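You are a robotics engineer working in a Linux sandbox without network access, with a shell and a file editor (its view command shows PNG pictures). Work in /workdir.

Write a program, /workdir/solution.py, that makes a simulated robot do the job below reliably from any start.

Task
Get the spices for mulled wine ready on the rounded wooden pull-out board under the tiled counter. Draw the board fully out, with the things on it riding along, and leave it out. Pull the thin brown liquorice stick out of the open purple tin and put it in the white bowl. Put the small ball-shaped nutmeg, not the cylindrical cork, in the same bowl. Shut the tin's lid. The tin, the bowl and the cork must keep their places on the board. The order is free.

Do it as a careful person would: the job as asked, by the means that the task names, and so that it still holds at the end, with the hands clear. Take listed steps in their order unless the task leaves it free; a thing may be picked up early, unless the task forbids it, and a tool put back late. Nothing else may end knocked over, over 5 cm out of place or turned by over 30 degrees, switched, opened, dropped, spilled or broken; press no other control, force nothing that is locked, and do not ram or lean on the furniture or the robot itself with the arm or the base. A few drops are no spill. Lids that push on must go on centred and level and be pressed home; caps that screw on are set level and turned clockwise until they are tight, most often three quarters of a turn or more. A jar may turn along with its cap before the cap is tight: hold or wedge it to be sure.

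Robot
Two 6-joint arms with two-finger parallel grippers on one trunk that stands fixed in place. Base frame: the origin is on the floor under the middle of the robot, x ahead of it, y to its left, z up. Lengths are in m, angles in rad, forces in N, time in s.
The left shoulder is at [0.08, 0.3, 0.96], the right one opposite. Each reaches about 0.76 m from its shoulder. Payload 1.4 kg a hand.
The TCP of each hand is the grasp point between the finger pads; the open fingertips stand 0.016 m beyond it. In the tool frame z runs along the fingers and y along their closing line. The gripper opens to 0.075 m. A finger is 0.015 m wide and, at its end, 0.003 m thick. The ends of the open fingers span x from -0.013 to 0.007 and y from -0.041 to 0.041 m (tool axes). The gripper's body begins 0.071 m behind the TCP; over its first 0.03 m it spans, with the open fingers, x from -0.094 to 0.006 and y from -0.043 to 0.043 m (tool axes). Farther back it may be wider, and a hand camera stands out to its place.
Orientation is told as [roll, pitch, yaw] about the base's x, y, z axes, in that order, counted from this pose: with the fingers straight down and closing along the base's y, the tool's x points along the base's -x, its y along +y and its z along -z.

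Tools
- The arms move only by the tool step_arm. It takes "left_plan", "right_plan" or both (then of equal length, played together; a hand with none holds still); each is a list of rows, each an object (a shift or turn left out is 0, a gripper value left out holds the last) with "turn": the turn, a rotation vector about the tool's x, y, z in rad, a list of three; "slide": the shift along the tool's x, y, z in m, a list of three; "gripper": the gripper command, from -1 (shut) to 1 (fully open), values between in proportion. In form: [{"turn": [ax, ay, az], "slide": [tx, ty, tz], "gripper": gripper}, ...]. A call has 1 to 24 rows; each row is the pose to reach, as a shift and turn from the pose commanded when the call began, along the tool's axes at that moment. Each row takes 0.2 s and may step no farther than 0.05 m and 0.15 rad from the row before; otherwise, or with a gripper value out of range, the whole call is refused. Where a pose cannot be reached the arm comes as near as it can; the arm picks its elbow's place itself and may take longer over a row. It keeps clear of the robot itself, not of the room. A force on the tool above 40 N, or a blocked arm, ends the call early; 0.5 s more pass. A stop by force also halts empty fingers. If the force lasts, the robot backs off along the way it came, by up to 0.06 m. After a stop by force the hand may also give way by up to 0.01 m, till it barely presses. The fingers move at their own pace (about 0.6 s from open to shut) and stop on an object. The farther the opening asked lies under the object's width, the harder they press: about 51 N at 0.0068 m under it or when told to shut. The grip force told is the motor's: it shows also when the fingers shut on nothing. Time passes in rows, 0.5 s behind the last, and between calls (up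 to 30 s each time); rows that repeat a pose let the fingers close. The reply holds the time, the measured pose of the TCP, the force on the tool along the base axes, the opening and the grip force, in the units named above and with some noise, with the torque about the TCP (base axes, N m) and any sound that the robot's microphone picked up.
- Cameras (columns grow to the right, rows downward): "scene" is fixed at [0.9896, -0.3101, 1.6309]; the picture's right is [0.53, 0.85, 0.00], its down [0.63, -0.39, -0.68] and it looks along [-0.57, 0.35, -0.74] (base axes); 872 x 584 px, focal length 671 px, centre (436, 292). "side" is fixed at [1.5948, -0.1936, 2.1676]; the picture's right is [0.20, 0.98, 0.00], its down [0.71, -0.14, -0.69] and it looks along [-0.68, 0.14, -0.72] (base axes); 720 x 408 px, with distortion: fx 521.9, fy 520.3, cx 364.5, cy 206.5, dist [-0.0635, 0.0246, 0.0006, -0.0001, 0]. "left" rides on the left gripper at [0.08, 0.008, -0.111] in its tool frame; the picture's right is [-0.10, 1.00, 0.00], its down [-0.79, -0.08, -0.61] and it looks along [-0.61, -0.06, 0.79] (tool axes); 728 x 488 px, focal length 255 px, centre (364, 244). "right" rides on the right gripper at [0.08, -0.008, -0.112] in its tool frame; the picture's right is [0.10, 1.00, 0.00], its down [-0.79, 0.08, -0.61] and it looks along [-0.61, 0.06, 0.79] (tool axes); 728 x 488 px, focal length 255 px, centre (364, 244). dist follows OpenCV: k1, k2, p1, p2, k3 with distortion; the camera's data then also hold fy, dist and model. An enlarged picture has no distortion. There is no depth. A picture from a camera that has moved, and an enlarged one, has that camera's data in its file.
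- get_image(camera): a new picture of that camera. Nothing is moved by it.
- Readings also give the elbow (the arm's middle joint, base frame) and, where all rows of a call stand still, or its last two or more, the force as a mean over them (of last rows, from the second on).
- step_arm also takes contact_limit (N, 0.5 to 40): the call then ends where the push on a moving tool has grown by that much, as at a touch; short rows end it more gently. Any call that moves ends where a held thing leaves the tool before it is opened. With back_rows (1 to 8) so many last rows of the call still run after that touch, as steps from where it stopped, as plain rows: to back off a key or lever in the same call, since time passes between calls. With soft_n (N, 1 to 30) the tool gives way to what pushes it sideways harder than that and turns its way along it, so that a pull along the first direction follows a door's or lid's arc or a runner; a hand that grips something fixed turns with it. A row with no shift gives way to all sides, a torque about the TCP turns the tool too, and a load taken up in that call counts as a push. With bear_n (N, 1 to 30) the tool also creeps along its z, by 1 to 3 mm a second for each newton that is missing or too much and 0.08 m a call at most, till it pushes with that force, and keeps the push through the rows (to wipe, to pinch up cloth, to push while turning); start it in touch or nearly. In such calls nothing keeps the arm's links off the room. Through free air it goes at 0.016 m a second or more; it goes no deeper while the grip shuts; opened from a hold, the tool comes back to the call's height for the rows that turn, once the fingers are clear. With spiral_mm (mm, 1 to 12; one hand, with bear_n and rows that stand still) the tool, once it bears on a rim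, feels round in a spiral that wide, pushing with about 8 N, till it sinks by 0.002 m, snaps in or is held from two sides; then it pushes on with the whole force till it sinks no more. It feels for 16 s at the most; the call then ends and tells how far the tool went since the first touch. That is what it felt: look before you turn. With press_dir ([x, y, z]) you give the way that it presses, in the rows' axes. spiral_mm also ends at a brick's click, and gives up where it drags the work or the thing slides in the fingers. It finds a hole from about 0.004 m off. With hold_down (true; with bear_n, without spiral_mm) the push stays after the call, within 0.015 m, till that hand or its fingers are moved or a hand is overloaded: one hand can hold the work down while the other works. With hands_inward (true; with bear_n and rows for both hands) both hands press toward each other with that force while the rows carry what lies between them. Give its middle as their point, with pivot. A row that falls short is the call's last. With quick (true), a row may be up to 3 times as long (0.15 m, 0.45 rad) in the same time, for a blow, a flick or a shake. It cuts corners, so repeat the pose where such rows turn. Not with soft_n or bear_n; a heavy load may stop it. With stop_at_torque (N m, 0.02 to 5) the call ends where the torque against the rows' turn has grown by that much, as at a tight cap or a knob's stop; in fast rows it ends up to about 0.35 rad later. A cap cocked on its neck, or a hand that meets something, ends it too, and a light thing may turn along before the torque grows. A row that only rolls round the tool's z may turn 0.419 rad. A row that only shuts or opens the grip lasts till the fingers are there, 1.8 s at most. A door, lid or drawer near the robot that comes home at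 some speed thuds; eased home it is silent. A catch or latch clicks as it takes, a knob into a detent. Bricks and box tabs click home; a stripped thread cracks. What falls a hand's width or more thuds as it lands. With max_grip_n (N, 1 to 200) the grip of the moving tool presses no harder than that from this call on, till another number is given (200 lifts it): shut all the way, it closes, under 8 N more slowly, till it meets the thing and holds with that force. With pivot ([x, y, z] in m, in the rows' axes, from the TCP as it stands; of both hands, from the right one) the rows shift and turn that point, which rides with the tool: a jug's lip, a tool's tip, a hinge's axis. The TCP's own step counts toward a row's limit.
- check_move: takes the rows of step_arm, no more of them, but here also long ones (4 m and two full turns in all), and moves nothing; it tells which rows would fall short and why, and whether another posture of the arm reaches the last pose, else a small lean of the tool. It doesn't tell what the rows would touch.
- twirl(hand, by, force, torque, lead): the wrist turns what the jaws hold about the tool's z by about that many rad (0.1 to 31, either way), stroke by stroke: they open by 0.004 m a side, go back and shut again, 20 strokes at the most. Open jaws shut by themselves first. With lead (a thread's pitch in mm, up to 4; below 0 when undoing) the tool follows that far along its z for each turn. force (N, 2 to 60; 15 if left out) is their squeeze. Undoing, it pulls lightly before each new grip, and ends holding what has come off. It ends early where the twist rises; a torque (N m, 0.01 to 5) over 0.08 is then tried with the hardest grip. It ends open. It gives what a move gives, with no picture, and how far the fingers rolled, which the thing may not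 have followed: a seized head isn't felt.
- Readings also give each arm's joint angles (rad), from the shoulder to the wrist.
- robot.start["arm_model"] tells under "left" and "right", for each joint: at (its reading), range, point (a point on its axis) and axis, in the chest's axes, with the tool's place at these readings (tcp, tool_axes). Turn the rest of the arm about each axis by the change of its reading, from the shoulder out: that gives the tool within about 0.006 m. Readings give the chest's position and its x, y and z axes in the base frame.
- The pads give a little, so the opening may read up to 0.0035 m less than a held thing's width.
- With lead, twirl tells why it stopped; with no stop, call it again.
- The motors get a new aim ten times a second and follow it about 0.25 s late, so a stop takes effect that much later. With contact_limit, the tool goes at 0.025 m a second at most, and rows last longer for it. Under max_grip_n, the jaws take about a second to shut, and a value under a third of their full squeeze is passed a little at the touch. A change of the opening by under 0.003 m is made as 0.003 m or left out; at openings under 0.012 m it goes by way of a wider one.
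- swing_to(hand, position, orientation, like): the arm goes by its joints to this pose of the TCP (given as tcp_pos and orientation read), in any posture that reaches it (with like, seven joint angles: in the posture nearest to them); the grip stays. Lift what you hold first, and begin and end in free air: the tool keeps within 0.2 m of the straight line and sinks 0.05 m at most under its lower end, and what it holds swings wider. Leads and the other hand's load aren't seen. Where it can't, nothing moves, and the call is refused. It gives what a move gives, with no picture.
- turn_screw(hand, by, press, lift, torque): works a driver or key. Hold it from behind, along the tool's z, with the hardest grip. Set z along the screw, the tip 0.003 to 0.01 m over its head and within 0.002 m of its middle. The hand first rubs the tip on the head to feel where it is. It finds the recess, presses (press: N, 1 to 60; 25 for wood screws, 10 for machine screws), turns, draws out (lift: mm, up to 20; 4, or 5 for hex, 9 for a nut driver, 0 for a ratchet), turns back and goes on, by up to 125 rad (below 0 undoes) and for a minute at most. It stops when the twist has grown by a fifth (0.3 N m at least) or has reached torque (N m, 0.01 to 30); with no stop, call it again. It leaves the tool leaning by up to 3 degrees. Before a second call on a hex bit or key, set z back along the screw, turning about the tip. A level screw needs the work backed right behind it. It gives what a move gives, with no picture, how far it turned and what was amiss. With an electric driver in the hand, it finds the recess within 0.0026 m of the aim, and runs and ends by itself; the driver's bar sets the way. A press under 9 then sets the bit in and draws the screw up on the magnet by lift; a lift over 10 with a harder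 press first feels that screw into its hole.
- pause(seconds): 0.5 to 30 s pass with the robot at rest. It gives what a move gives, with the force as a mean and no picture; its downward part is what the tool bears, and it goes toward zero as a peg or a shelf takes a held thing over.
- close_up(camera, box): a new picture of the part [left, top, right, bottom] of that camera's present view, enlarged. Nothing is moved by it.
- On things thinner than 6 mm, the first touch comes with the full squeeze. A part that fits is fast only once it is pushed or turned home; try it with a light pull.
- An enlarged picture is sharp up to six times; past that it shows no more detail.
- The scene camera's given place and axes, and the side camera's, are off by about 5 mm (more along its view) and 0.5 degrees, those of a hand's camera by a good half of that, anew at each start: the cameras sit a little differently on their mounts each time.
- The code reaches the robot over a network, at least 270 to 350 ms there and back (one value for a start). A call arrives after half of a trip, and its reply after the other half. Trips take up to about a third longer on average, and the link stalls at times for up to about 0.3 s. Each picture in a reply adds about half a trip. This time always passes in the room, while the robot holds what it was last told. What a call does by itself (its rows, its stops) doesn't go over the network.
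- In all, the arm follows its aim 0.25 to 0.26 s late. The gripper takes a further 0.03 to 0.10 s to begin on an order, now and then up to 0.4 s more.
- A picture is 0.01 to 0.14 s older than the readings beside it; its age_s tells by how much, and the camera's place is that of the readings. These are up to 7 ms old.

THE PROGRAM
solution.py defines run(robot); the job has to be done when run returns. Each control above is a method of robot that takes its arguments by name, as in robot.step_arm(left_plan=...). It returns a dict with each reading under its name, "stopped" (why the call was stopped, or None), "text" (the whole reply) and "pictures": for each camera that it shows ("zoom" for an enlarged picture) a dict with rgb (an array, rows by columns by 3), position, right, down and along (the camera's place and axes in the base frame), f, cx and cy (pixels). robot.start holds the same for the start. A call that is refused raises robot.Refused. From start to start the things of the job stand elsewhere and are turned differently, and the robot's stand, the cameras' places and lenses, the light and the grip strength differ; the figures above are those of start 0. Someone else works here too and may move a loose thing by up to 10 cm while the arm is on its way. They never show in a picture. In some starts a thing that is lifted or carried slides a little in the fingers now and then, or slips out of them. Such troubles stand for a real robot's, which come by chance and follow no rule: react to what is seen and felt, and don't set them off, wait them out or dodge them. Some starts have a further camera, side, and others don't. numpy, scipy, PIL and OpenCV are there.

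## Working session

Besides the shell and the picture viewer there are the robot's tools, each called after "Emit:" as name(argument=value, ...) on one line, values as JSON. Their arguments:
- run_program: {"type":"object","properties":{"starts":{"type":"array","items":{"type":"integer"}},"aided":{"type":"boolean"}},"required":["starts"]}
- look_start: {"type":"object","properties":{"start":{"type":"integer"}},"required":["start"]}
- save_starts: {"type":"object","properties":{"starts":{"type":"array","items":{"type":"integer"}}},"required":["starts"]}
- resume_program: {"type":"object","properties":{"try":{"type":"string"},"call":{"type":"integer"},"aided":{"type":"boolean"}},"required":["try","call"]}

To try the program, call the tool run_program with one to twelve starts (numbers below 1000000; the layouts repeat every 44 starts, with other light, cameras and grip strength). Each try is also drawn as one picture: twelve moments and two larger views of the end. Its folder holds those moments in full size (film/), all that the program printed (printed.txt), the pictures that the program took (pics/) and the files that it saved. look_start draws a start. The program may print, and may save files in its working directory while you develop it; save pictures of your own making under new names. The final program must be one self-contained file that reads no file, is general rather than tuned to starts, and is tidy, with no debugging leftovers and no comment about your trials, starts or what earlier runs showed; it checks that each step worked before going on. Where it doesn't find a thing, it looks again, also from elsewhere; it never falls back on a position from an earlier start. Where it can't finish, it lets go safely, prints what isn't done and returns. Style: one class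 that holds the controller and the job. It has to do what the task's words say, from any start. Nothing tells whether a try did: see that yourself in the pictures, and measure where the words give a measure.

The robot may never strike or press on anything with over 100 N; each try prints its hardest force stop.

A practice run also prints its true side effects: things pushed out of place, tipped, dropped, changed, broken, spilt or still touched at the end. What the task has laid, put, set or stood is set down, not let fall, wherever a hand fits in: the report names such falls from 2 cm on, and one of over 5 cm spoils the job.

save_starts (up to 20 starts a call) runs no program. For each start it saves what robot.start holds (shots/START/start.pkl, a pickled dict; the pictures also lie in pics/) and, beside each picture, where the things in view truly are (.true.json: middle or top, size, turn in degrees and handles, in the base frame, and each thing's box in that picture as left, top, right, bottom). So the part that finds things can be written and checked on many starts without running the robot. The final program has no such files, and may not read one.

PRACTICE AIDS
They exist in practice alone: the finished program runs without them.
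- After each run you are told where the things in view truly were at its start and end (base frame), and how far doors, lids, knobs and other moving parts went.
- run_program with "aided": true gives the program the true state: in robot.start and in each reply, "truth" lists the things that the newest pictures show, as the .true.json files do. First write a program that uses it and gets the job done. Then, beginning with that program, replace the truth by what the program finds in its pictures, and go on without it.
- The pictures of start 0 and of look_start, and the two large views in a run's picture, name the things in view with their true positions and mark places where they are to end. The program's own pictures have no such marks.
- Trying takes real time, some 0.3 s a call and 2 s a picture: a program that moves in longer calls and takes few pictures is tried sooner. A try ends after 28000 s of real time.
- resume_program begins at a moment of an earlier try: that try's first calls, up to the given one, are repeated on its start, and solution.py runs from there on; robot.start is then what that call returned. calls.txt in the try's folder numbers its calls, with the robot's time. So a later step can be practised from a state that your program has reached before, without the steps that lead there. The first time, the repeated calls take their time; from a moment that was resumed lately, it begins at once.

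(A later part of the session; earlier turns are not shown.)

Emit:
run_program(starts=[79,85,123,129,43,114,78,80,82,84,120,121], aided=true)

```text
start 79: the program ran to its end; ended at 318 s after 183 calls; force stops 0; side effects: none; picture: runs/059_start79/film.png
truly, at the start (base frame, m): pull-out board middle [0.834, 0.179, 0.786], slid to 0.05 (shut 0.0, open 0.2); liquorice root middle [0.552, 0.176, 0.809], turned -45.0 degrees; soup bowl middle [0.593, -0.019, 0.83], turned 39.0 degrees; nutmeg middle [0.51, 0.073, 0.809], turned -135.0 degrees; sweet tin lid middle [0.501, 0.125, 0.918], turned to 110.0 degrees (shut 0.0, open 110.0); sweet tin middle [0.556, 0.18, 0.832], turned 135.0 degrees
truly, at the end (base frame, m): pull-out board middle [0.728, 0.073, 0.786], slid to 0.2 (shut 0.0, open 0.2); liquorice root middle [0.487, -0.108, 0.82], turned -35.0 degrees; soup bowl middle [0.486, -0.124, 0.83], turned 38.0 degrees; nutmeg middle [0.481, -0.129, 0.813], turned -143.0 degrees; sweet tin lid middle [0.451, 0.074, 0.868], turned to -0.0 degrees (shut 0.0, open 110.0); spark button middle [0.226, 0.841, 0.916], slid to -0.0 (shut 0.0, open 0.004); sweet tin middle [0.45, 0.074, 0.832], turned 135.0 degrees
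truly, parts that move: pull-out board slides from 0 (shut) to 200 (open) mm: 50 at the start, 50 to 200 on the way, 200 at the end; sweet tin lid turns from 0 (shut) to 110 (open) degrees: 110 at the start, -0 to 110 on the way, -0 at the end; spark button slides from 0 (shut) to 4 (open) mm: -0 at the start, -0 to -0 on the way, -0 at the end
Done.

start 85: the program ran to its end; ended at 385 s after 212 calls; force stops 0; side effects: none; picture: runs/059_start85/film.png
truly, at the start (base frame, m): pull-out board middle [0.869, 0.215, 0.786], slid to 0.05 (shut 0.0, open 0.2); liquorice root middle [0.585, 0.214, 0.809], turned -45.0 degrees; soup bowl middle [0.692, -0.001, 0.83], turned 140.0 degrees; nutmeg middle [0.525, 0.134, 0.809], turned -62.0 degrees; sweet tin lid middle [0.533, 0.163, 0.918], turned to 110.0 degrees (shut 0.0, open 110.0); sweet tin middle [0.588, 0.218, 0.832], turned 135.0 degrees
truly, at the end (base frame, m): pull-out board middle [0.763, 0.109, 0.786], slid to 0.1999 (shut 0.0, open 0.2); liquorice root middle [0.578, -0.114, 0.818], turned -9.0 degrees; soup bowl middle [0.586, -0.107, 0.83], turned 140.0 degrees; nutmeg middle [0.597, -0.093, 0.813], turned -103.0 degrees; sweet tin lid middle [0.483, 0.112, 0.868], turned to -0.0 degrees (shut 0.0, open 110.0); sweet tin middle [0.483, 0.112, 0.832], turned 135.0 degrees
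truly, parts that move: pull-out board slides from 0 (shut) to 200 (open) mm: 50 at the start, 50 to 200 on the way, 199.9 at the end; sweet tin lid turns from 0 (shut) to 110 (open) degrees: 110 at the start, -0 to 110 on the way, -0 at the end; spark button slides from 0 (shut) to 4 (open) mm: -0 at the start, -0 to -0 on the way, -0 at the end
Done.

start 123: the program ran to its end; ended at 344 s after 177 calls; force stops 0; side effects: none; picture: runs/059_start123/film.png
truly, at the start (base frame, m): pull-out board middle [0.834, 0.179, 0.786], slid to 0.05 (shut 0.0, open 0.2); liquorice root middle [0.552, 0.176, 0.809], turned -45.0 degrees; soup bowl middle [0.593, -0.019, 0.83], turned 39.0 degrees; nutmeg middle [0.51, 0.073, 0.809], turned -135.0 degrees; sweet tin lid middle [0.501, 0.125, 0.918], turned to 110.0 degrees (shut 0.0, open 110.0); sweet tin middle [0.556, 0.18, 0.832], turned 135.0 degrees
truly, at the end (base frame, m): pull-out board middle [0.728, 0.073, 0.786], slid to 0.1999 (shut 0.0, open 0.2); liquorice root middle [0.566, -0.074, 0.805], turned -54.0 degrees; soup bowl middle [0.487, -0.125, 0.83], turned 39.0 degrees; nutmeg middle [0.492, -0.14, 0.813], turned 147.0 degrees; sweet tin lid middle [0.45, 0.08, 0.868], turned to -0.0 degrees (shut 0.0, open 110.0); spark button middle [0.226, 0.841, 0.916], slid to -0.0 (shut 0.0, open 0.004); sweet tin middle [0.449, 0.08, 0.832], turned 135.0 degrees
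truly, parts that move: pull-out board slides from 0 (shut) to 200 (open) mm: 50 at the start, 50 to 200 on the way, 199.9 at the end; sweet tin lid turns from 0 (shut) to 110 (open) degrees: 110 at the start, -0 to 110 on the way, -0 at the end; spark button slides from 0 (shut) to 4 (open) mm: -0 at the start, -0 to -0 on the way, -0 at the end
the left hand doesn't hold the stick
no hand can get at the stick
no hand can get at the stick
no hand can get at the stick
no hand can get at the stick
no hand can get at the stick
no hand can get at the stick
no hand can get at the stick
no hand can get at the stick
no hand can get at the stick
no hand can get at the stick
no hand can get at the stick
no hand can get at the stick
no hand can get at the stick
no hand can get at the stick
no hand can get at the stick
Not done: stick in the bowl; stick set down there, not let fall

start 129: the program ran to its end; ended at 409 s after 229 calls; force stops 0; side effects: none; picture: runs/059_start129/film.png
truly, at the start (base frame, m): pull-out board middle [0.869, 0.215, 0.786], slid to 0.05 (shut 0.0, open 0.2); liquorice root middle [0.585, 0.214, 0.809], turned -45.0 degrees; soup bowl middle [0.692, -0.001, 0.83], turned 140.0 degrees; nutmeg middle [0.525, 0.134, 0.809], turned -62.0 degrees; sweet tin lid middle [0.533, 0.163, 0.918], turned to 110.0 degrees (shut 0.0, open 110.0); sweet tin middle [0.588, 0.218, 0.832], turned 135.0 degrees
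truly, at the end (base frame, m): pull-out board middle [0.764, 0.109, 0.786], slid to 0.1998 (shut 0.0, open 0.2); liquorice root middle [0.584, -0.117, 0.818], turned -167.0 degrees; soup bowl middle [0.586, -0.107, 0.83], turned 140.0 degrees; nutmeg middle [0.599, -0.094, 0.813], turned -79.0 degrees; sweet tin lid middle [0.489, 0.114, 0.868], turned to -0.0 degrees (shut 0.0, open 110.0); sweet tin middle [0.488, 0.113, 0.832], turned 135.0 degrees
truly, parts that move: pull-out board slides from 0 (shut) to 200 (open) mm: 50 at the start, 50 to 200 on the way, 199.8 at the end; sweet tin lid turns from 0 (shut) to 110 (open) degrees: 110 at the start, -0 to 110 on the way, -0 at the end
the right hand doesn't hold the stick
Done.

start 43: the program ran to its end; ended at 280 s after 145 calls; force stops 0; side effects: none; picture: runs/059_start43/film.png
truly, at the start (base frame, m): pull-out board middle [0.799, 0.144, 0.786], slid to 0.05 (shut 0.0, open 0.2); liquorice root middle [0.528, 0.13, 0.809], turned -45.0 degrees; soup bowl middle [0.611, -0.075, 0.83], turned -44.0 degrees; nutmeg middle [0.479, 0.064, 0.809], turned -141.0 degrees; sweet tin lid middle [0.476, 0.079, 0.918], turned to 110.0 degrees (shut 0.0, open 110.0); sweet tin middle [0.531, 0.134, 0.832], turned 135.0 degrees; cork middle [0.722, -0.029, 0.821], turned -45.0 degrees
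truly, at the end (base frame, m): pull-out board middle [0.693, 0.038, 0.786], slid to 0.1999 (shut 0.0, open 0.2); liquorice root middle [0.501, -0.179, 0.817], turned -10.0 degrees; soup bowl middle [0.505, -0.181, 0.83], turned -44.0 degrees; nutmeg middle [0.501, -0.2, 0.813], turned -132.0 degrees; sweet tin lid middle [0.426, 0.03, 0.868], turned to -0.0 degrees (shut 0.0, open 110.0); spark button middle [0.191, 0.806, 0.916], slid to -0.0 (shut 0.0, open 0.004); small burner knob middle [0.259, 0.874, 0.917], turned to 0.0 degrees (shut 0.0, open 160.0)
truly, parts that move: pull-out board slides from 0 (shut) to 200 (open) mm: 50 at the start, 50 to 200 on the way, 199.9 at the end; sweet tin lid turns from 0 (shut) to 110 (open) degrees: 110 at the start, -0 to 110 on the way, -0 at the end; spark button slides from 0 (shut) to 4 (open) mm: -0 at the start, -0 to -0 on the way, -0 at the end; small burner knob turns from 0 (shut) to 160 (open) degrees: 0 at the start, 0 to 0 on the way, 0 at the end
Done.

start 114: the program ran to its end; ended at 356 s after 201 calls; force stops 0; side effects: none; picture: runs/059_start114/film.png
truly, at the start (base frame, m): pull-out board middle [0.869, 0.215, 0.786], slid to 0.05 (shut 0.0, open 0.2); liquorice root middle [0.681, 0.118, 0.809], turned -45.0 degrees; soup bowl middle [0.72, -0.041, 0.83], turned -45.0 degrees; nutmeg middle [0.591, 0.064, 0.809], turned -132.0 degrees; sweet tin lid middle [0.63, 0.067, 0.918], turned to 110.0 degrees (shut 0.0, open 110.0); sweet tin middle [0.684, 0.122, 0.832], turned 135.0 degrees
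truly, at the end (base frame, m): pull-out board middle [0.763, 0.109, 0.786], slid to 0.1999 (shut 0.0, open 0.2); liquorice root middle [0.626, -0.153, 0.818], turned -142.0 degrees; soup bowl middle [0.614, -0.147, 0.83], turned -45.0 degrees; nutmeg middle [0.624, -0.129, 0.813], turned -134.0 degrees; sweet tin lid middle [0.58, 0.016, 0.868], turned to -0.0 degrees (shut 0.0, open 110.0)
truly, parts that move: pull-out board slides from 0 (shut) to 200 (open) mm: 50 at the start, 50 to 200 on the way, 199.9 at the end; sweet tin lid turns from 0 (shut) to 110 (open) degrees: 110 at the start, -0 to 110 on the way, -0 at the end
the right hand doesn't hold the stick
Done.

start 78: the program ran to its end; ended at 372 s after 206 calls; force stops 0; side effects: none; picture: runs/059_start78/film.png
truly, at the start (base frame, m): pull-out board middle [0.905, 0.179, 0.786], slid to 0.05 (shut 0.0, open 0.2); liquorice root middle [0.659, 0.14, 0.809], turned -45.0 degrees; soup bowl middle [0.752, -0.081, 0.83], turned -128.0 degrees; nutmeg middle [0.588, 0.061, 0.809], turned 39.0 degrees; sweet tin lid middle [0.608, 0.089, 0.918], turned to 110.0 degrees (shut 0.0, open 110.0); sweet tin middle [0.663, 0.144, 0.832], turned 135.0 degrees
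truly, at the end (base frame, m): pull-out board middle [0.799, 0.073, 0.786], slid to 0.1999 (shut 0.0, open 0.2); liquorice root middle [0.639, -0.187, 0.816], turned 25.0 degrees; soup bowl middle [0.646, -0.187, 0.83], turned -129.0 degrees; nutmeg middle [0.665, -0.192, 0.813], turned 16.0 degrees; sweet tin lid middle [0.563, 0.038, 0.868], turned to -0.0 degrees (shut 0.0, open 110.0); spark button middle [0.297, 0.841, 0.916], slid to -0.0 (shut 0.0, open 0.004)
truly, parts that move: pull-out board slides from 0 (shut) to 200 (open) mm: 50 at the start, 50 to 200 on the way, 199.9 at the end; sweet tin lid turns from 0 (shut) to 110 (open) degrees: 110 at the start, -0 to 110 on the way, -0 at the end; spark button slides from 0 (shut) to 4 (open) mm: -0 at the start, -0 to -0 on the way, -0 at the end
Done.

start 80: the program ran to its end; ended at 311 s after 181 calls; force stops 0; side effects: none; picture: runs/059_start80/film.png
truly, at the start (base frame, m): pull-out board middle [0.834, 0.179, 0.786], slid to 0.05 (shut 0.0, open 0.2); liquorice root middle [0.644, 0.149, 0.809], turned -45.0 degrees; soup bowl middle [0.732, -0.047, 0.83], turned -45.0 degrees; nutmeg middle [0.576, 0.057, 0.809], turned -146.0 degrees; sweet tin lid middle [0.593, 0.098, 0.918], turned to 110.0 degrees (shut 0.0, open 110.0); sweet tin middle [0.648, 0.153, 0.832], turned 135.0 degrees
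truly, at the end (base frame, m): pull-out board middle [0.728, 0.073, 0.786], slid to 0.1999 (shut 0.0, open 0.2); liquorice root middle [0.621, -0.156, 0.816], turned 179.0 degrees; soup bowl middle [0.626, -0.153, 0.83], turned -45.0 degrees; nutmeg middle [0.641, -0.141, 0.813], turned -135.0 degrees; sweet tin lid middle [0.545, 0.049, 0.868], turned to -0.0 degrees (shut 0.0, open 110.0); spark button middle [0.226, 0.841, 0.916], slid to -0.0 (shut 0.0, open 0.004)
truly, parts that move: pull-out board slides from 0 (shut) to 200 (open) mm: 50 at the start, 50 to 200 on the way, 199.9 at the end; sweet tin lid turns from 0 (shut) to 110 (open) degrees: 110 at the start, -0 to 110 on the way, -0 at the end; spark button slides from 0 (shut) to 4 (open) mm: -0 at the start, -0 to -0 on the way, -0 at the end
Done.

start 82: the program ran to its end; ended at 236 s after 139 calls; force stops 0; side effects: none; picture: runs/059_start82/film.png
truly, at the start (base frame, m): pull-out board middle [0.799, 0.144, 0.786], slid to 0.05 (shut 0.0, open 0.2); liquorice root middle [0.598, 0.06, 0.809], turned -45.0 degrees; soup bowl middle [0.658, -0.122, 0.83], turned -126.0 degrees; nutmeg middle [0.566, -0.054, 0.809], turned -54.0 degrees; sweet tin lid middle [0.546, 0.009, 0.918], turned to 110.0 degrees (shut 0.0, open 110.0); sweet tin middle [0.601, 0.064, 0.832], turned 135.0 degrees; cork middle [0.792, -0.099, 0.821], turned -45.0 degrees
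truly, at the end (base frame, m): pull-out board middle [0.693, 0.038, 0.786], slid to 0.2 (shut 0.0, open 0.2); liquorice root middle [0.548, -0.23, 0.817], turned -17.0 degrees; soup bowl middle [0.551, -0.228, 0.83], turned -126.0 degrees; nutmeg middle [0.548, -0.204, 0.813], turned -67.0 degrees; sweet tin lid middle [0.497, -0.041, 0.868], turned to -0.0 degrees (shut 0.0, open 110.0); spark button middle [0.191, 0.806, 0.916], slid to -0.0 (shut 0.0, open 0.004); small burner knob middle [0.259, 0.874, 0.917], turned to 0.0 degrees (shut 0.0, open 160.0)
truly, parts that move: pull-out board slides from 0 (shut) to 200 (open) mm: 50 at the start, 50 to 200 on the way, 200 at the end; sweet tin lid turns from 0 (shut) to 110 (open) degrees: 110 at the start, -0 to 110 on the way, -0 at the end; spark button slides from 0 (shut) to 4 (open) mm: -0 at the start, -0 to -0 on the way, -0 at the end; small burner knob turns from 0 (shut) to 160 (open) degrees: 0 at the start, 0 to 0 on the way, 0 at the end
Done.

start 84: the program ran to its end; ended at 248 s after 141 calls; force stops 0; side effects: none; picture: runs/059_start84/film.png
truly, at the start (base frame, m): pull-out board middle [0.834, 0.109, 0.786], slid to 0.05 (shut 0.0, open 0.2); liquorice root middle [0.584, 0.074, 0.809], turned -45.0 degrees; soup bowl middle [0.663, -0.128, 0.83], turned 131.0 degrees; nutmeg middle [0.492, 0.019, 0.809], turned -40.0 degrees; sweet tin lid middle [0.533, 0.022, 0.918], turned to 110.0 degrees (shut 0.0, open 110.0); sweet tin middle [0.588, 0.077, 0.832], turned 135.0 degrees; cork middle [0.779, -0.086, 0.821], turned -45.0 degrees
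truly, at the end (base frame, m): pull-out board middle [0.728, 0.003, 0.786], slid to 0.1999 (shut 0.0, open 0.2); liquorice root middle [0.561, -0.235, 0.817], turned -13.0 degrees; soup bowl middle [0.557, -0.234, 0.83], turned 131.0 degrees; nutmeg middle [0.56, -0.216, 0.813], turned -14.0 degrees; sweet tin lid middle [0.484, -0.027, 0.868], turned to -0.0 degrees (shut 0.0, open 110.0); spark button middle [0.226, 0.771, 0.916], slid to -0.0 (shut 0.0, open 0.004); small burner knob middle [0.294, 0.839, 0.917], turned to 0.0 degrees (shut 0.0, open 160.0)
truly, parts that move: pull-out board slides from 0 (shut) to 200 (open) mm: 50 at the start, 50 to 200 on the way, 199.9 at the end; sweet tin lid turns from 0 (shut) to 110 (open) degrees: 110 at the start, -0 to 110 on the way, -0 at the end; spark button slides from 0 (shut) to 4 (open) mm: -0 at the start, -0 to -0 on the way, -0 at the end; small burner knob turns from 0 (shut) to 160 (open) degrees: 0 at the start, 0 to 0 on the way, 0 at the end
Done.

start 120: the program ran to its end; ended at 322 s after 181 calls; force stops 0; side effects: none; picture: runs/059_start120/film.png
truly, at the start (base frame, m): pull-out board middle [0.869, 0.144, 0.786], slid to 0.05 (shut 0.0, open 0.2); liquorice root middle [0.696, 0.033, 0.809], turned -45.0 degrees; soup bowl middle [0.735, -0.127, 0.83], turned -45.0 degrees; nutmeg middle [0.591, -0.002, 0.809], turned 174.0 degrees; sweet tin lid middle [0.644, -0.019, 0.918], turned to 110.0 degrees (shut 0.0, open 110.0); sweet tin middle [0.699, 0.036, 0.832], turned 135.0 degrees
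truly, at the end (base frame, m): pull-out board middle [0.763, 0.038, 0.786], slid to 0.1999 (shut 0.0, open 0.2); liquorice root middle [0.624, -0.237, 0.816], turned -177.0 degrees; soup bowl middle [0.629, -0.233, 0.83], turned -45.0 degrees; nutmeg middle [0.642, -0.218, 0.813], turned -173.0 degrees; sweet tin lid middle [0.598, -0.072, 0.868], turned to -0.0 degrees (shut 0.0, open 110.0); spark button middle [0.262, 0.806, 0.916], slid to -0.0 (shut 0.0, open 0.004)
truly, parts that move: pull-out board slides from 0 (shut) to 200 (open) mm: 50 at the start, 50 to 200 on the way, 199.9 at the end; sweet tin lid turns from 0 (shut) to 110 (open) degrees: 110 at the start, -0 to 110 on the way, -0 at the end; spark button slides from 0 (shut) to 4 (open) mm: -0 at the start, -0 to -0 on the way, -0 at the end; small burner knob turns from 0 (shut) to 160 (open) degrees: 0 at the start, 0 to 0 on the way, 0 at the end
Done.

start 121: the program ran to its end; ended at 874 s after 463 calls; force stops 0; side effects: none; picture: runs/059_start121/film.png
truly, at the start (base frame, m): pull-out board middle [0.869, 0.215, 0.786], slid to 0.05 (shut 0.0, open 0.2); liquorice root middle [0.69, 0.109, 0.809], turned -45.0 degrees; soup bowl middle [0.729, -0.05, 0.83], turned -45.0 degrees; nutmeg middle [0.588, 0.174, 0.809], turned -61.0 degrees; sweet tin lid middle [0.639, 0.058, 0.918], turned to 110.0 degrees (shut 0.0, open 110.0); sweet tin middle [0.694, 0.112, 0.832], turned 135.0 degrees
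truly, at the end (base frame, m): pull-out board middle [0.763, 0.109, 0.786], slid to 0.1999 (shut 0.0, open 0.2); liquorice root middle [0.619, -0.165, 0.818], turned -153.0 degrees; soup bowl middle [0.624, -0.168, 0.83], turned -59.0 degrees; nutmeg middle [0.645, -0.17, 0.813], turned -15.0 degrees; sweet tin lid middle [0.588, 0.007, 0.868], turned to -0.0 degrees (shut 0.0, open 110.0); spark button middle [0.262, 0.877, 0.916], slid to -0.0 (shut 0.0, open 0.004)
truly, parts that move: pull-out board slides from 0 (shut) to 200 (open) mm: 50 at the start, 50 to 200 on the way, 199.9 at the end; sweet tin lid turns from 0 (shut) to 110 (open) degrees: 110 at the start, -0 to 110 on the way, -0 at the end; spark button slides from 0 (shut) to 4 (open) mm: -0 at the start, -0 to -0 on the way, -0 at the end
Done.
```

```bash
cd /workdir/runs; cut -c1-190 059_start123/log.txt | sed -n 1,140p
```

```text
  5   4.9  look#3 scene 100/102 True dtin [0.1 0.1] off [-6.7 -0.5]
  6   4.9  look#4 scene 100/102 True dtin [-0.1 -0. ] off [-6.7 -0.5]
  7   4.9  look#5 scene 83/83 True dtin [0.7 1.7] off [-6.   1.2]
  7   4.9  > draw_board
  8   4.9   look#6 scene 96/105 True dtin [-0.5 -1.7] off [-6.5 -0.6]
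  8   4.9     rec cork board boa:0.58  (unseen)
  8   4.9     rec nutmeg board tin:0.18 boa:0.58 nearc:0.40 err [ 4. -0.  1.] 
 12  20.5   look#7 right 165/168 OK d [-2.1 -3.7 -6.9] [-2.6  0.4  1.9] err [ 0.3  0.3  0.2  1.6  0.2 -2.2] [2.4 0.3 0.5]
 15  24.3   look#8 right 127/148 OK d [ 0.3  2.3 -0.1] [-0.2 -0.1  0.3] err [ 0.5  0.3  0.2  1.9  0.3 -2.5] [4.4 1.4 0.3]
 16  26.2   grip right 0.075 -> 0.0750 F [4.9 2.2 1.3]
 26  43.7   grip right 0.000 -> 0.0297 F [-4.9 -0.5  1.8]
 45  68.2   pull (np.float64(0.15619652010677978), True) room 0.143 F [17.2 12.5 -4. ]
 47  71.6   grip right 0.075 -> 0.0750 F [-0.6  0.7  1.5]
 49  73.7   ride#9 [-107.9 -108.2    0. ] [-107.2 -113.6    0. ] 0.2
 49  73.7  > keep_bowl
 53  81.9   look#10 scene 112/119 True dtin [-0.1  0.1] off [-8.6 -1.7]
 53  81.9  > locate stick
 54  81.9   look#11 scene 109/109 True dtin [0.3 0.2] off [-8.2 -1.5]
 54  81.9     rec stick tin tin:0.56 boa:0.22 err [1. 2. 0.] dyaw -0 
 54  81.9  > pick stick
 54  81.9   plan right stick tin -3 tilt 11
 54  81.9   bowlplan right 14
 54  81.9   plan left stick tin 13 tilt 21
 54  81.9   bowlplan left 3
 57  89.7   look#12 left 110/127 OK d [-7.8 -2.3  4.2] [-2.4  0.9  2.9] err [-0.5 -0.7 -0.1  0.3 -1.   3.4] [-4.4 -1.   0.1]
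 59  92.8   look#13 left 128/160 OK d [-1.3 -2.2 -0.1] [-0.8  0.   0.1] err [-0.4 -0.4 -0.3 -0.1 -1.5  3.9] [-6.4  0.7  0.6]
 60  94.9   grip left 0.026 -> 0.0263 F [-2.3  2.1 -1.3]
 60  94.9   plan left stick tin 13 tilt 21
 63 101.1   look#14 left 173/220 OK d [-3.3  1.9 -5.2] [0.3 0.3 0.3] err [ 0.1  0.5 -0.4 -0.6 -1.1  4.5] [-9.6  5.7  1. ]
 63 101.1     rec stick tin nears:0.52 tin:0.53 boa:0.00 err [ 2. -2.  0.] dyaw -0 
 68 111.5   press 2 d [ 0.3  0.5 -6.5] tips 802.5 F [ 0.5 -1.5  4.9]
 69 113.4   grip left 0.000 -> 0.0093 F [ 1.9 -2.   5. ]
 69 113.4   grasp miss [-2.4 -0.   2. ] [ 0.4 -0.8  0. ]
 71 117.0  > put_down left
 71 117.0   bowlplan left -4
 71 117.0   bowlplan right 15
 71 117.0   relay -0
 73 130.2   travel left gap 22 (ends 24 22) miss [ 1.5 -2.3  2.7]
 74 130.2   look#15 scene 97/113 True dtin [3.  1.7] off [-10.3  -1.8]
 75 130.2   look#16 left 728/941 OK d [-1.3 -1.8 -0.6] [ 0.2 -0.5  0.2] err [ 0.7  1.1 -1.3 -0.7 -0.3  4.9] [-11.3   8.7   1.1]
 79 138.0   grip left 0.023 -> 0.0233 F [-1.2  0.7  0.4]
 80 140.0  > locate stick
 81 140.0   look#17 left 721/1037 OK d [-1.7 -1.2 -0.1] [ 0.3 -0.1  0.5] err [ 1.   1.3 -1.6 -0.7  0.4  5.5] [-12.3   9.5   1.3]
 81 140.0     rec stick NO nears:0.22  
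 85 150.4   look#18 scene 108/109 True dtin [2.2 0.4] off [-8.1 -1.3]
 85 150.4     rec stick board nears:0.60 tin:-0.02 bow:-0.09 boa:0.60 err [3. 1. 0.] dyaw 0 
 85 150.4  > shut_lid
 86 150.4   lid#19 110 110.0
 90 162.4   look#20 right 177/248 OK d [-1.  -2.2 -3.2] [ 0.2 -0.2 -0.2] err [ 0.8  0.8  0.   1.2  0.5 -2.1] [ 2.3 -4.5  0.6]
 91 165.0   grip right 0.000 -> 0.0000 F [-3.4 -3.5 -1.9]
 99 183.8   !! right None ['heard: thud'] F [-2.9 -2.7  1.3]
100 186.6   press 3 d [ 9.1 10.5 -2.1] tips 870.5 F [1.4 1.3 3. ]
101 188.8  > shut_lid
105 197.8   lid#21 0 -0.0
105 197.8  > locate nutmeg
106 197.8   look#22 scene 118/127 True dtin [-0.   0.1] off [-7.9  0.8]
106 197.8     rec nutmeg board nearn:0.56 nearc:0.00 tin:-0.11 boa:0.56 nearc:0.00 err [ 4. -2.  1.] 
106 197.8  > pick nutmeg
106 197.8   plan right nutmeg board 13 tilt 22
106 197.8   bowlplan right 14
106 197.8   plan left nutmeg board 13 tilt 22
106 197.8   bowlplan left 6
109 205.6   look#23 left 167/188 OK d [-0.7  2.1 -1.6] [0.2 0.2 0.3] err [ 1.1  1.1 -1.3 -0.5  0.6  5.8] [-11.   10.6   0.6]
110 207.6   grip left 0.046 -> 0.0463 F [-4.7  2.6 -2.5]
110 207.6   plan left nutmeg board 13 tilt 22
111 212.1   travel left gap 24 (ends 57 24) miss [-0.3  2.1  3.3]
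112 212.1   look#24 left 149/170 OK d [ 0.4 -1.2 -0.5] [-0.3 -0.  -0.3] err [ 1.1  1.2 -1.2 -0.8  0.4  5.6] [-11.   10.5   0.4]
112 212.1     rec nutmeg board nearn:0.60 nearc:0.00 tin:0.00 boa:0.60 nearc:0.00 err [-5.  0.  1.] 
112 212.1   plan left nutmeg board 13 tilt 22
115 218.6   look#25 left 153/180 OK d [ 0.1 -0.8  0.3] [-0.6  0.2  0.8] err [ 1.   1.1 -1.2 -0.7 -0.   6.4] [-11.   10.3   0.4]
115 218.6     rec nutmeg board nearn:0.60 nearc:0.00 tin:0.08 boa:0.60 nearc:0.00 err [-1. -3.  1.] 
120 227.8   press 2 d [ 1.1  1.  -7.5] tips 798.7 F [ 1.  -2.1  5.1]
121 230.4   grip left 0.000 -> 0.0183 F [-0.8  0.1  4.4]
121 230.4   grasp miss [-1.1 -1.1  2.8] [ 0.4 -0.4  0.1]
123 234.0  > put_down left
123 234.0   bowlplan left 4
127 244.9   travel left gap 34 (ends 35 35) miss [ 0.5 -1.4  3.1]
128 244.9   look#26 scene 60/67 True dtin [ 0.3 -0.2] off [-7.6  0.5]
129 244.9   look#27 left 57/152 NOMATCH d [0. 0. 0.] [-0.  0. -0.] err [ 1.   1.1 -1.2 -0.7 -0.   6.4] [-11.   10.3   0.4]
132 250.9   grip left 0.032 -> 0.0322 F [-4.4  4.2  0.6]
133 253.2  > locate nutmeg
134 253.2   look#28 left 63/137 NOMATCH d [0. 0. 0.] [-0. -0.  0.] err [ 1.   1.1 -1.2 -0.7 -0.   6.4] [-11.   10.3   0.4]
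134 253.2     rec nutmeg bowl nearn:0.23 tin:0.00 bow:0.23 boa:0.24 err [-7. -1.  6.] 
134 253.2  > locate stick
135 253.2   look#29 left 61/137 NOMATCH d [0. 0. 0.] [-0. -0.  0.] err [ 1.   1.1 -1.2 -0.7 -0.   6.4] [-11.   10.3   0.4]
135 253.2     rec stick board nears:0.44 tin:0.00 bow:0.00 boa:0.46 err [ -9. -13.   0.] dyaw 13 
135 253.2  > pick stick
135 253.2   plan right stick board -21 tilt 21
135 253.2   bowlplan right 13
135 253.2   plan left stick board -13 tilt 28
135 253.2   bowlplan left 8
136 258.1   grip left 0.026 -> 0.0262 F [ 2.1 -2.1 -1.7]
136 258.1   plan left stick board -13 tilt 28
138 264.2   travel left gap 18 (ends 29 18) miss [ 3.4  1.2 17.8]
140 265.5   look#30 left 902/955 OK d [3.8 3.5 0.4] [ 0.4 -0.6 -0.3] err [ 0.5  1.1 -1.2 -1.1  0.3  5.4] [-11.5   9.5   1.1]
140 265.5     rec stick NO nears:0.16  
141 265.5   look#31 scene 111/122 True dtin [-2.8 -2.5] off [-10.4  -1.9]
141 265.5     rec stick board nears:0.60 tin:0.00 bow:-0.02 boa:0.60 err [6. 2. 0.] dyaw 1 
141 265.5   plan left stick board -9 tilt 28
144 272.2   look#32 left 759/826 OK d [-3.3 -4.   0.2] [-0.5  0.5  0. ] err [ 0.9  1.1 -1.1 -0.9 -0.1  6.1] [-11.2   9.7   1.2]
144 272.2     rec stick NO nears:0.19  
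145 272.2   look#33 scene 105/119 True dtin [ 0.1 -0. ] off [-10.3  -1.9]
145 272.2     rec stick board nears:0.56 tin:0.00 bow:0.04 boa:0.56 err [ 9. -1.  0.] dyaw -0 
150 282.4   press 2 d [ 1.6 -1.1 -1.9] tips 799.3 F [-1.4  0.5  4. ]
151 284.7   grip left 0.000 -> 0.0000 F [-0.7 -0.1  5. ]
151 284.7   grasp miss [-0.3  1.8 -0.6] [-0.5  0.  -0.1]
151 284.7  PRINT the left hand doesn't hold the stick
151 284.7  > back_off
152 286.0   grip left 0.020 -> 0.0200 F [-0.9  0.8  5.1]
153 287.9  > locate stick
156 296.5   travel left gap 13 (ends 13 122) miss [-1.4 -2.1  2.8]
157 296.5   look#34 scene 120/127 True dtin [-3.5  7.4] off [-7.9  0.5]
157 296.5     rec stick board tin:0.00 bow:-0.02 boa:0.58 err [1. 0. 0.] dyaw -3 
157 296.5  > pick stick
157 296.5   plan right stick board -inf 
157 296.5   plan left stick board -inf 
157 296.5  PRINT no hand can get at the stick
157 296.5  > back_off
157 296.5  > locate stick
158 296.5   look#35 scene 116/125 True dtin [ 0.1 -0. ] off [-7.8  0.4]
158 296.5     rec cork board boa:0.60 err [ 4. -2.  2.] (unseen)
158 296.5     rec stick board tin:0.00 bow:-0.02 boa:0.59 err [ 3. -1.  0.] dyaw -2 
158 296.5  > pick stick
158 296.5   plan right stick board -inf 
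158 296.5   plan left stick board -inf 
158 296.5  PRINT no hand can get at the stick
158 296.5  > back_off
158 296.5  > locate stick
159 296.5   look#36 scene 116/125 True dtin [0. 0.] off [-7.8  0.5]
159 296.5     rec cork board boa:0.60 err [ 5. -2.  2.] (unseen)
159 296.5     rec stick board tin:0.00 bow:-0.04 boa:0.60 err [ 3. -1.  0.] dyaw -1 
159 296.5  > pick stick
159 296.5   plan right stick board -inf 
159 296.5   plan left stick board -inf 
159 296.5  PRINT no hand can get at the stick
159 296.5  > back_off
159 296.5  > locate stick
160 296.5   look#37 scene 116/125 True dtin [ 0. -0.] off [-7.8  0.5]
160 296.5     rec cork board boa:0.60 err [ 5. -2.  2.] (unseen)
160 296.5     rec stick board tin:0.00 bow:-0.01 boa:0.59 err [ 3. -1.  0.] dyaw -2 
```

```bash
cd /workdir/runs; grep -vE 'look#' 059_start121/log.txt | cut -c1-150 | sed -n 1,220p
```

```text
  8   5.0  > draw_board
  9   5.0     rec cork board boa:0.59  (unseen)
  9   5.0     rec nutmeg NO tin:0.16 boa:0.43  
 10   5.0     rec nutmeg NO tin:0.21 boa:0.23  
 19  28.2     rec nutmeg board tin:0.00 boa:0.58 nearc:0.02 err [-3. -9.  1.] 
 20  31.4   grip right 0.075 -> 0.0750 F [0.4 0.9 1.5]
 31  50.4   grip right 0.000 -> 0.0304 F [-1.9 -0.2  0.5]
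 49  74.1   pull (np.float64(0.1550122333978593), True) room 0.151 F [19.  14.6 -9.1]
 51  76.8   grip right 0.075 -> 0.0750 F [ 1.   0.6 -3.6]
 53  79.0   ride#12 [-107.4 -108.4    0. ] [-109.7 -109.5    0. ] 0.2
 53  79.0  > keep_bowl
 57  89.4  > locate stick
 58  89.4     rec stick tin tin:0.34 boa:0.29 err [-2.  4.  0.] dyaw -2 
 58  89.4  > pick stick
 58  89.4   plan right stick tin -53 tilt 36
 58  89.4   bowlplan right 5
 58  89.4   plan left stick tin 4 tilt 39
 58  89.4   bowlplan left -inf
 65 105.3   grip left 0.026 -> 0.0262 F [ 1.8 -0.6  1.8]
 65 105.3   plan left stick tin 4 tilt 34
 68 112.5     rec stick tin nears:0.36 tin:0.36 boa:0.25 err [ 3. -2.  0.] dyaw 1 
 75 124.9   press 2 d [  2.3  -1.2 -13.7] tips 803.5 F [ 1.3 -0.8  3.5]
 76 126.8   grip left 0.000 -> 0.0090 F [ 1.4 -1.   3.7]
 76 126.8   grasp miss [-4.5 -0.2  3.9] [ 0.1 -1.8  0.2]
 78 130.8  > put_down left
 78 130.8   bowlplan left -inf
 78 130.8   bowlplan right -inf
 78 130.8   bowlplan right 6
 78 130.8   relay 15
 81 141.8   travel left gap 27 (ends 27 55) miss [-1.1 -0.1  2. ]
 86 148.2   grip left 0.023 -> 0.0230 F [-3.1  0.7  0.6]
 87 150.6  > locate stick
 88 150.6     rec stick board nears:0.59 tin:0.00 bow:0.00 boa:0.59 err [0. 6. 0.] dyaw -3 
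 88 150.6  > shut_lid
 92 161.5   lid#21 110 110.0
 97 171.8   grip right 0.000 -> 0.0000 F [1.9 1.  1.9]
104 188.8   !! right None ['heard: thud'] F [-3.5 -2.9  0.7]
105 191.7   press 3 d [ 9.6  4.9 -2.2] tips 873.5 F [ 1.5 -0.4  3.9]
106 193.8  > shut_lid
110 203.2   lid#23 0 -0.0
110 203.2  > locate nutmeg
111 203.2     rec nutmeg NO nearn:0.20  
112 203.2     rec nutmeg NO nearn:0.00  
116 213.8     rec nutmeg board nearn:0.47 nearc:0.00 tin:0.01 boa:0.47 nearc:0.00 err [-8. -7.  1.] 
116 213.8  > pick nutmeg
116 213.8   plan right nutmeg board 12 tilt 29
116 213.8   bowlplan right -6
116 213.8   plan left nutmeg board 13 tilt 22
116 213.8   bowlplan left -inf
124 231.8   grip left 0.046 -> 0.0460 F [-2.8  1.9 -1.5]
124 231.8   plan left nutmeg board 13 tilt 22
127 237.0     rec nutmeg board nearn:0.60 nearc:0.00 tin:0.07 boa:0.60 nearc:0.00 err [-3.  5.  1.] 
127 237.0   plan left nutmeg board 13 tilt 22
130 242.1     rec nutmeg board nearn:0.60 nearc:0.00 tin:0.11 boa:0.60 nearc:0.03 err [-2.  6.  1.] 
136 252.8   press 2 d [  0.4  -0.3 -11.9] tips 799.3 F [0.5 0.6 4.4]
137 255.5   grip left 0.000 -> 0.0178 F [-1.5  0.   3.1]
137 255.5   grasp miss [-1.7  1.1  3.3] [-0.5 -0.8  0.1]
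139 258.9  > put_down left
139 258.9   bowlplan left -inf
139 258.9   bowlplan right -3
139 258.9   bowlplan right -3
139 258.9   bowlplan right -3
139 258.9   bowlplan right -3
139 258.9   bowlplan right -3
139 258.9   bowlplan right -3
139 258.9   bowlplan right 0
139 258.9   bowlplan right 5
139 258.9   relay 15
141 268.3   travel left gap 41 (ends 41 43) miss [1.6 0.2 6.3]
147 275.8   grip left 0.032 -> 0.0317 F [-0.3  0.5  1.5]
148 277.7  > locate nutmeg
149 277.7     rec nutmeg board nearn:0.60 nearc:0.00 tin:0.00 bow:0.00 boa:0.60 nearc:0.00 err [-4.  4.  1.] 
149 277.7  > pick nutmeg
149 277.7   plan right nutmeg board 11 tilt 35
149 277.7   bowlplan right 5
149 277.7   plan left nutmeg board 13 tilt 22
149 277.7   bowlplan left -inf
156 295.7   grip right 0.046 -> 0.0463 F [-0.7 -1.3 -0.8]
156 295.7   plan right nutmeg board 11 tilt 35
160 302.4     rec nutmeg board nearn:0.53 nearc:0.00 tin:0.00 bow:0.00 boa:0.50 nearc:0.00 err [-4. -1.  1.] 
166 313.1   press 2 d [ 4.   4.  -0.3] tips 799.7 F [0.2 1.1 5.1]
167 315.6   grip right 0.000 -> 0.0169 F [5.5 7.4 3.1]
167 315.6   grasp miss [-0.7  0.9  3.7] [-0.2 -0.3 -0.2]
169 319.2  > put_down right
169 319.2   bowlplan right 4
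173 330.9   travel right gap 33 (ends 41 37) miss [ 0.2  1.6 -1. ]
181 343.2   grip right 0.031 -> 0.0310 F [-5.8 -1.1  0. ]
182 345.3  > locate nutmeg
183 345.3     rec nutmeg NO nearn:0.11  
187 355.0     rec nutmeg bowl nearn:0.55 tin:0.00 bow:0.55 boa:0.20 err [  1. -10.   6.] 
187 355.0  > locate stick
188 355.0     rec stick board nears:0.57 tin:0.01 bow:-0.10 boa:0.57 err [-0. -0.  0.] dyaw -3 
188 355.0  > pick stick
188 355.0   plan right stick board 12 tilt 28
188 355.0   bowlplan right -4
188 355.0   plan left stick board 14 tilt 14
188 355.0   bowlplan left -inf
193 366.6   grip left 0.026 -> 0.0257 F [-0.6  0.7 -0.3]
193 366.6   plan left stick board 14 tilt 14
197 375.1     rec stick board nears:0.60 tin:0.12 bow:0.00 boa:0.60 err [-1. -0.  0.] dyaw -1 
202 384.4   press 2 d [ 2.4 -1.  -3.8] tips 799.4 F [ 0.7 -1.1  4.1]
203 386.5   grip left 0.000 -> 0.0091 F [-1.3  0.   5.1]
203 386.5   grasp miss [ 0.4  2.  -0.1] [-0.5 -0.   0.4]
205 389.9  > put_down left
205 389.9   bowlplan left -inf
205 389.9   bowlplan right -inf
205 389.9   bowlplan right -inf
205 389.9   bowlplan right -inf
205 389.9   bowlplan right -inf
205 389.9   bowlplan right -inf
205 389.9   bowlplan right -inf
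205 389.9   bowlplan right 0
205 389.9   bowlplan right -inf
205 389.9   relay -35
211 409.7   travel left gap 44 (ends 55 49) miss [ 0.8 -1.1  1.8]
216 416.1   grip left 0.023 -> 0.0229 F [-4.3  3.6  0. ]
217 418.2  > locate stick
218 418.2     rec stick board nears:0.58 tin:0.00 bow:0.00 boa:0.58 err [-3. -2.  0.] dyaw -3 
218 418.2  > pick stick
218 418.2   plan right stick board 14 tilt 14
218 418.2   bowlplan right -inf
218 418.2   plan left stick board 14 tilt 14
218 418.2   bowlplan left -inf
226 437.2   grip right 0.026 -> 0.0259 F [-1.3 -0.8  0.5]
226 437.2   plan right stick board 14 tilt 14
230 444.6     rec stick board nears:0.60 tin:0.00 bow:0.00 boa:0.60 err [-1. -3.  0.] dyaw 0 
238 457.4   press 2 d [  0.2   0.8 -10.7] tips 797.8 F [2.9 0.1 5.3]
239 459.5   grip right 0.000 -> 0.0091 F [2.8 0.7 4.3]
239 459.5   grasp miss [-1.3 -1.5  2.2] [ 0.6 -0.3  0.3]
241 463.2  > put_down right
241 463.2   bowlplan right -inf
241 463.2   bowlplan left -inf
241 463.2   bowlplan left -inf
241 463.2   bowlplan left -inf
241 463.2   bowlplan left -inf
241 463.2   bowlplan left -inf
241 463.2   bowlplan left -inf
241 463.2   bowlplan left -inf
241 463.2   bowlplan left -inf
241 463.2   relay -92
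242 467.8   travel right gap 49 (ends 49 49) miss [ 1.4 -0.7  4.4]
247 474.5   grip right 0.023 -> 0.0232 F [ 1.3 -0.5  1.5]
248 476.8  > locate stick
249 476.8     rec stick board nears:0.56 tin:0.00 bow:0.00 boa:0.56 err [-0. -6.  0.] dyaw -0 
249 476.8  > pick stick
249 476.8   plan right stick board 14 tilt 14
249 476.8   bowlplan right -inf
249 476.8   plan left stick board 13 tilt 14
249 476.8   bowlplan left -inf
250 479.2   grip right 0.026 -> 0.0262 F [-1.2  0.3 -2.1]
250 479.2   plan right stick board 14 tilt 14
252 482.1     rec stick board nears:0.60 tin:0.00 bow:0.00 boa:0.60 err [-1. -4.  0.] dyaw 1 
258 492.6   press 2 d [ -1.   -0.1 -13.7] tips 796.9 F [3.3 1.7 4.5]
259 494.8   grip right 0.000 -> 0.0092 F [ 1.2 -0.6  5. ]
259 494.8   grasp miss [-0.3  0.7  3.5] [0.1 0.1 0.2]
261 498.2  > put_down right
261 498.2   bowlplan right -inf
261 498.2   bowlplan left -inf
261 498.2   bowlplan left -inf
261 498.2   bowlplan left -inf
261 498.2   bowlplan left -inf
261 498.2   bowlplan left -inf
261 498.2   bowlplan left -inf
261 498.2   bowlplan left -inf
261 498.2   bowlplan left -inf
261 498.2   relay -176
262 503.0   travel right gap 48 (ends 48 52) miss [ 1.3 -0.9 13.1]
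269 511.9   grip right 0.023 -> 0.0232 F [-2.6 -2.7  0.8]
270 514.2  > locate stick
271 514.2     rec stick board nears:0.56 tin:0.00 bow:0.00 boa:0.56 err [ 0. -6.  0.] dyaw -0 
271 514.2  > pick stick
271 514.2   plan right stick board 14 tilt 14
271 514.2   bowlplan right -inf
271 514.2   plan left stick board 14 tilt 14
271 514.2   bowlplan left -inf
272 517.2   grip right 0.026 -> 0.0262 F [ 1.   1.2 -0.8]
272 517.2   plan right stick board 14 tilt 14
274 520.2     rec stick board nears:0.60 tin:0.00 bow:0.00 boa:0.60 err [-1. -4.  0.] dyaw 0 
280 531.0   press 2 d [  0.1   0.1 -13.6] tips 798.3 F [3.3 1.9 4.1]
281 533.0   grip right 0.000 -> 0.0092 F [2.9 1.5 5. ]
281 533.0   grasp miss [-0.2 -2.2  1.5] [ 0.7 -0.4  0.1]
283 536.4  > put_down right
283 536.4   bowlplan right -inf
283 536.4   bowlplan left -inf
283 536.4   bowlplan left -inf
283 536.4   bowlplan left -inf
283 536.4   bowlplan left -inf
283 536.4   bowlplan left -inf
283 536.4   bowlplan left -inf
283 536.4   bowlplan left -inf
283 536.4   bowlplan left -inf
283 536.4   relay -283
284 540.2   travel right gap 52 (ends 52 52) miss [-1.2 -0.2 -1.4]
289 546.7   grip right 0.023 -> 0.0232 F [1.2 0.7 1.6]
290 548.6  > locate stick
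291 548.6     rec stick board nears:0.52 tin:0.00 bow:0.00 boa:0.50 err [ 1. -7.  0.] dyaw -1 
291 548.6  > pick stick
291 548.6   plan right stick board 13 tilt 21
291 548.6   bowlplan right -inf
291 548.6   plan left stick board 13 tilt 22
291 548.6   bowlplan left -inf
292 551.5   grip right 0.026 -> 0.0262 F [-0.5  0.7 -0.9]
292 551.5   plan right stick board 13 tilt 21
294 554.6     rec stick board nears:0.60 tin:0.01 bow:0.00 boa:0.60 err [-1. -4.  0.] dyaw 1 
301 566.3   press 2 d [ -0.3   0.4 -13.3] tips 797.3 F [3.1 1.4 4.6]
302 568.3   grip right 0.000 -> 0.0091 F [-0.5 -0.3  4.3]
302 568.3   grasp miss [-0.3 -1.2  2.4] [ 0.6 -0.6  0. ]
304 571.9  > put_down right
304 571.9   bowlplan right -inf
304 571.9   bowlplan left -inf
304 571.9   bowlplan left -inf
304 571.9   bowlplan left -inf
304 571.9   bowlplan left -inf
304 571.9   bowlplan left -inf
304 571.9   bowlplan left -inf
304 571.9   bowlplan left -inf
304 571.9   bowlplan left -inf
304 571.9   relay -413
307 582.5   travel right gap 44 (ends 44 60) miss [-0.6  1.  -0.4]
312 588.6   grip right 0.023 -> 0.0230 F [5.3 4.3 1.5]
```

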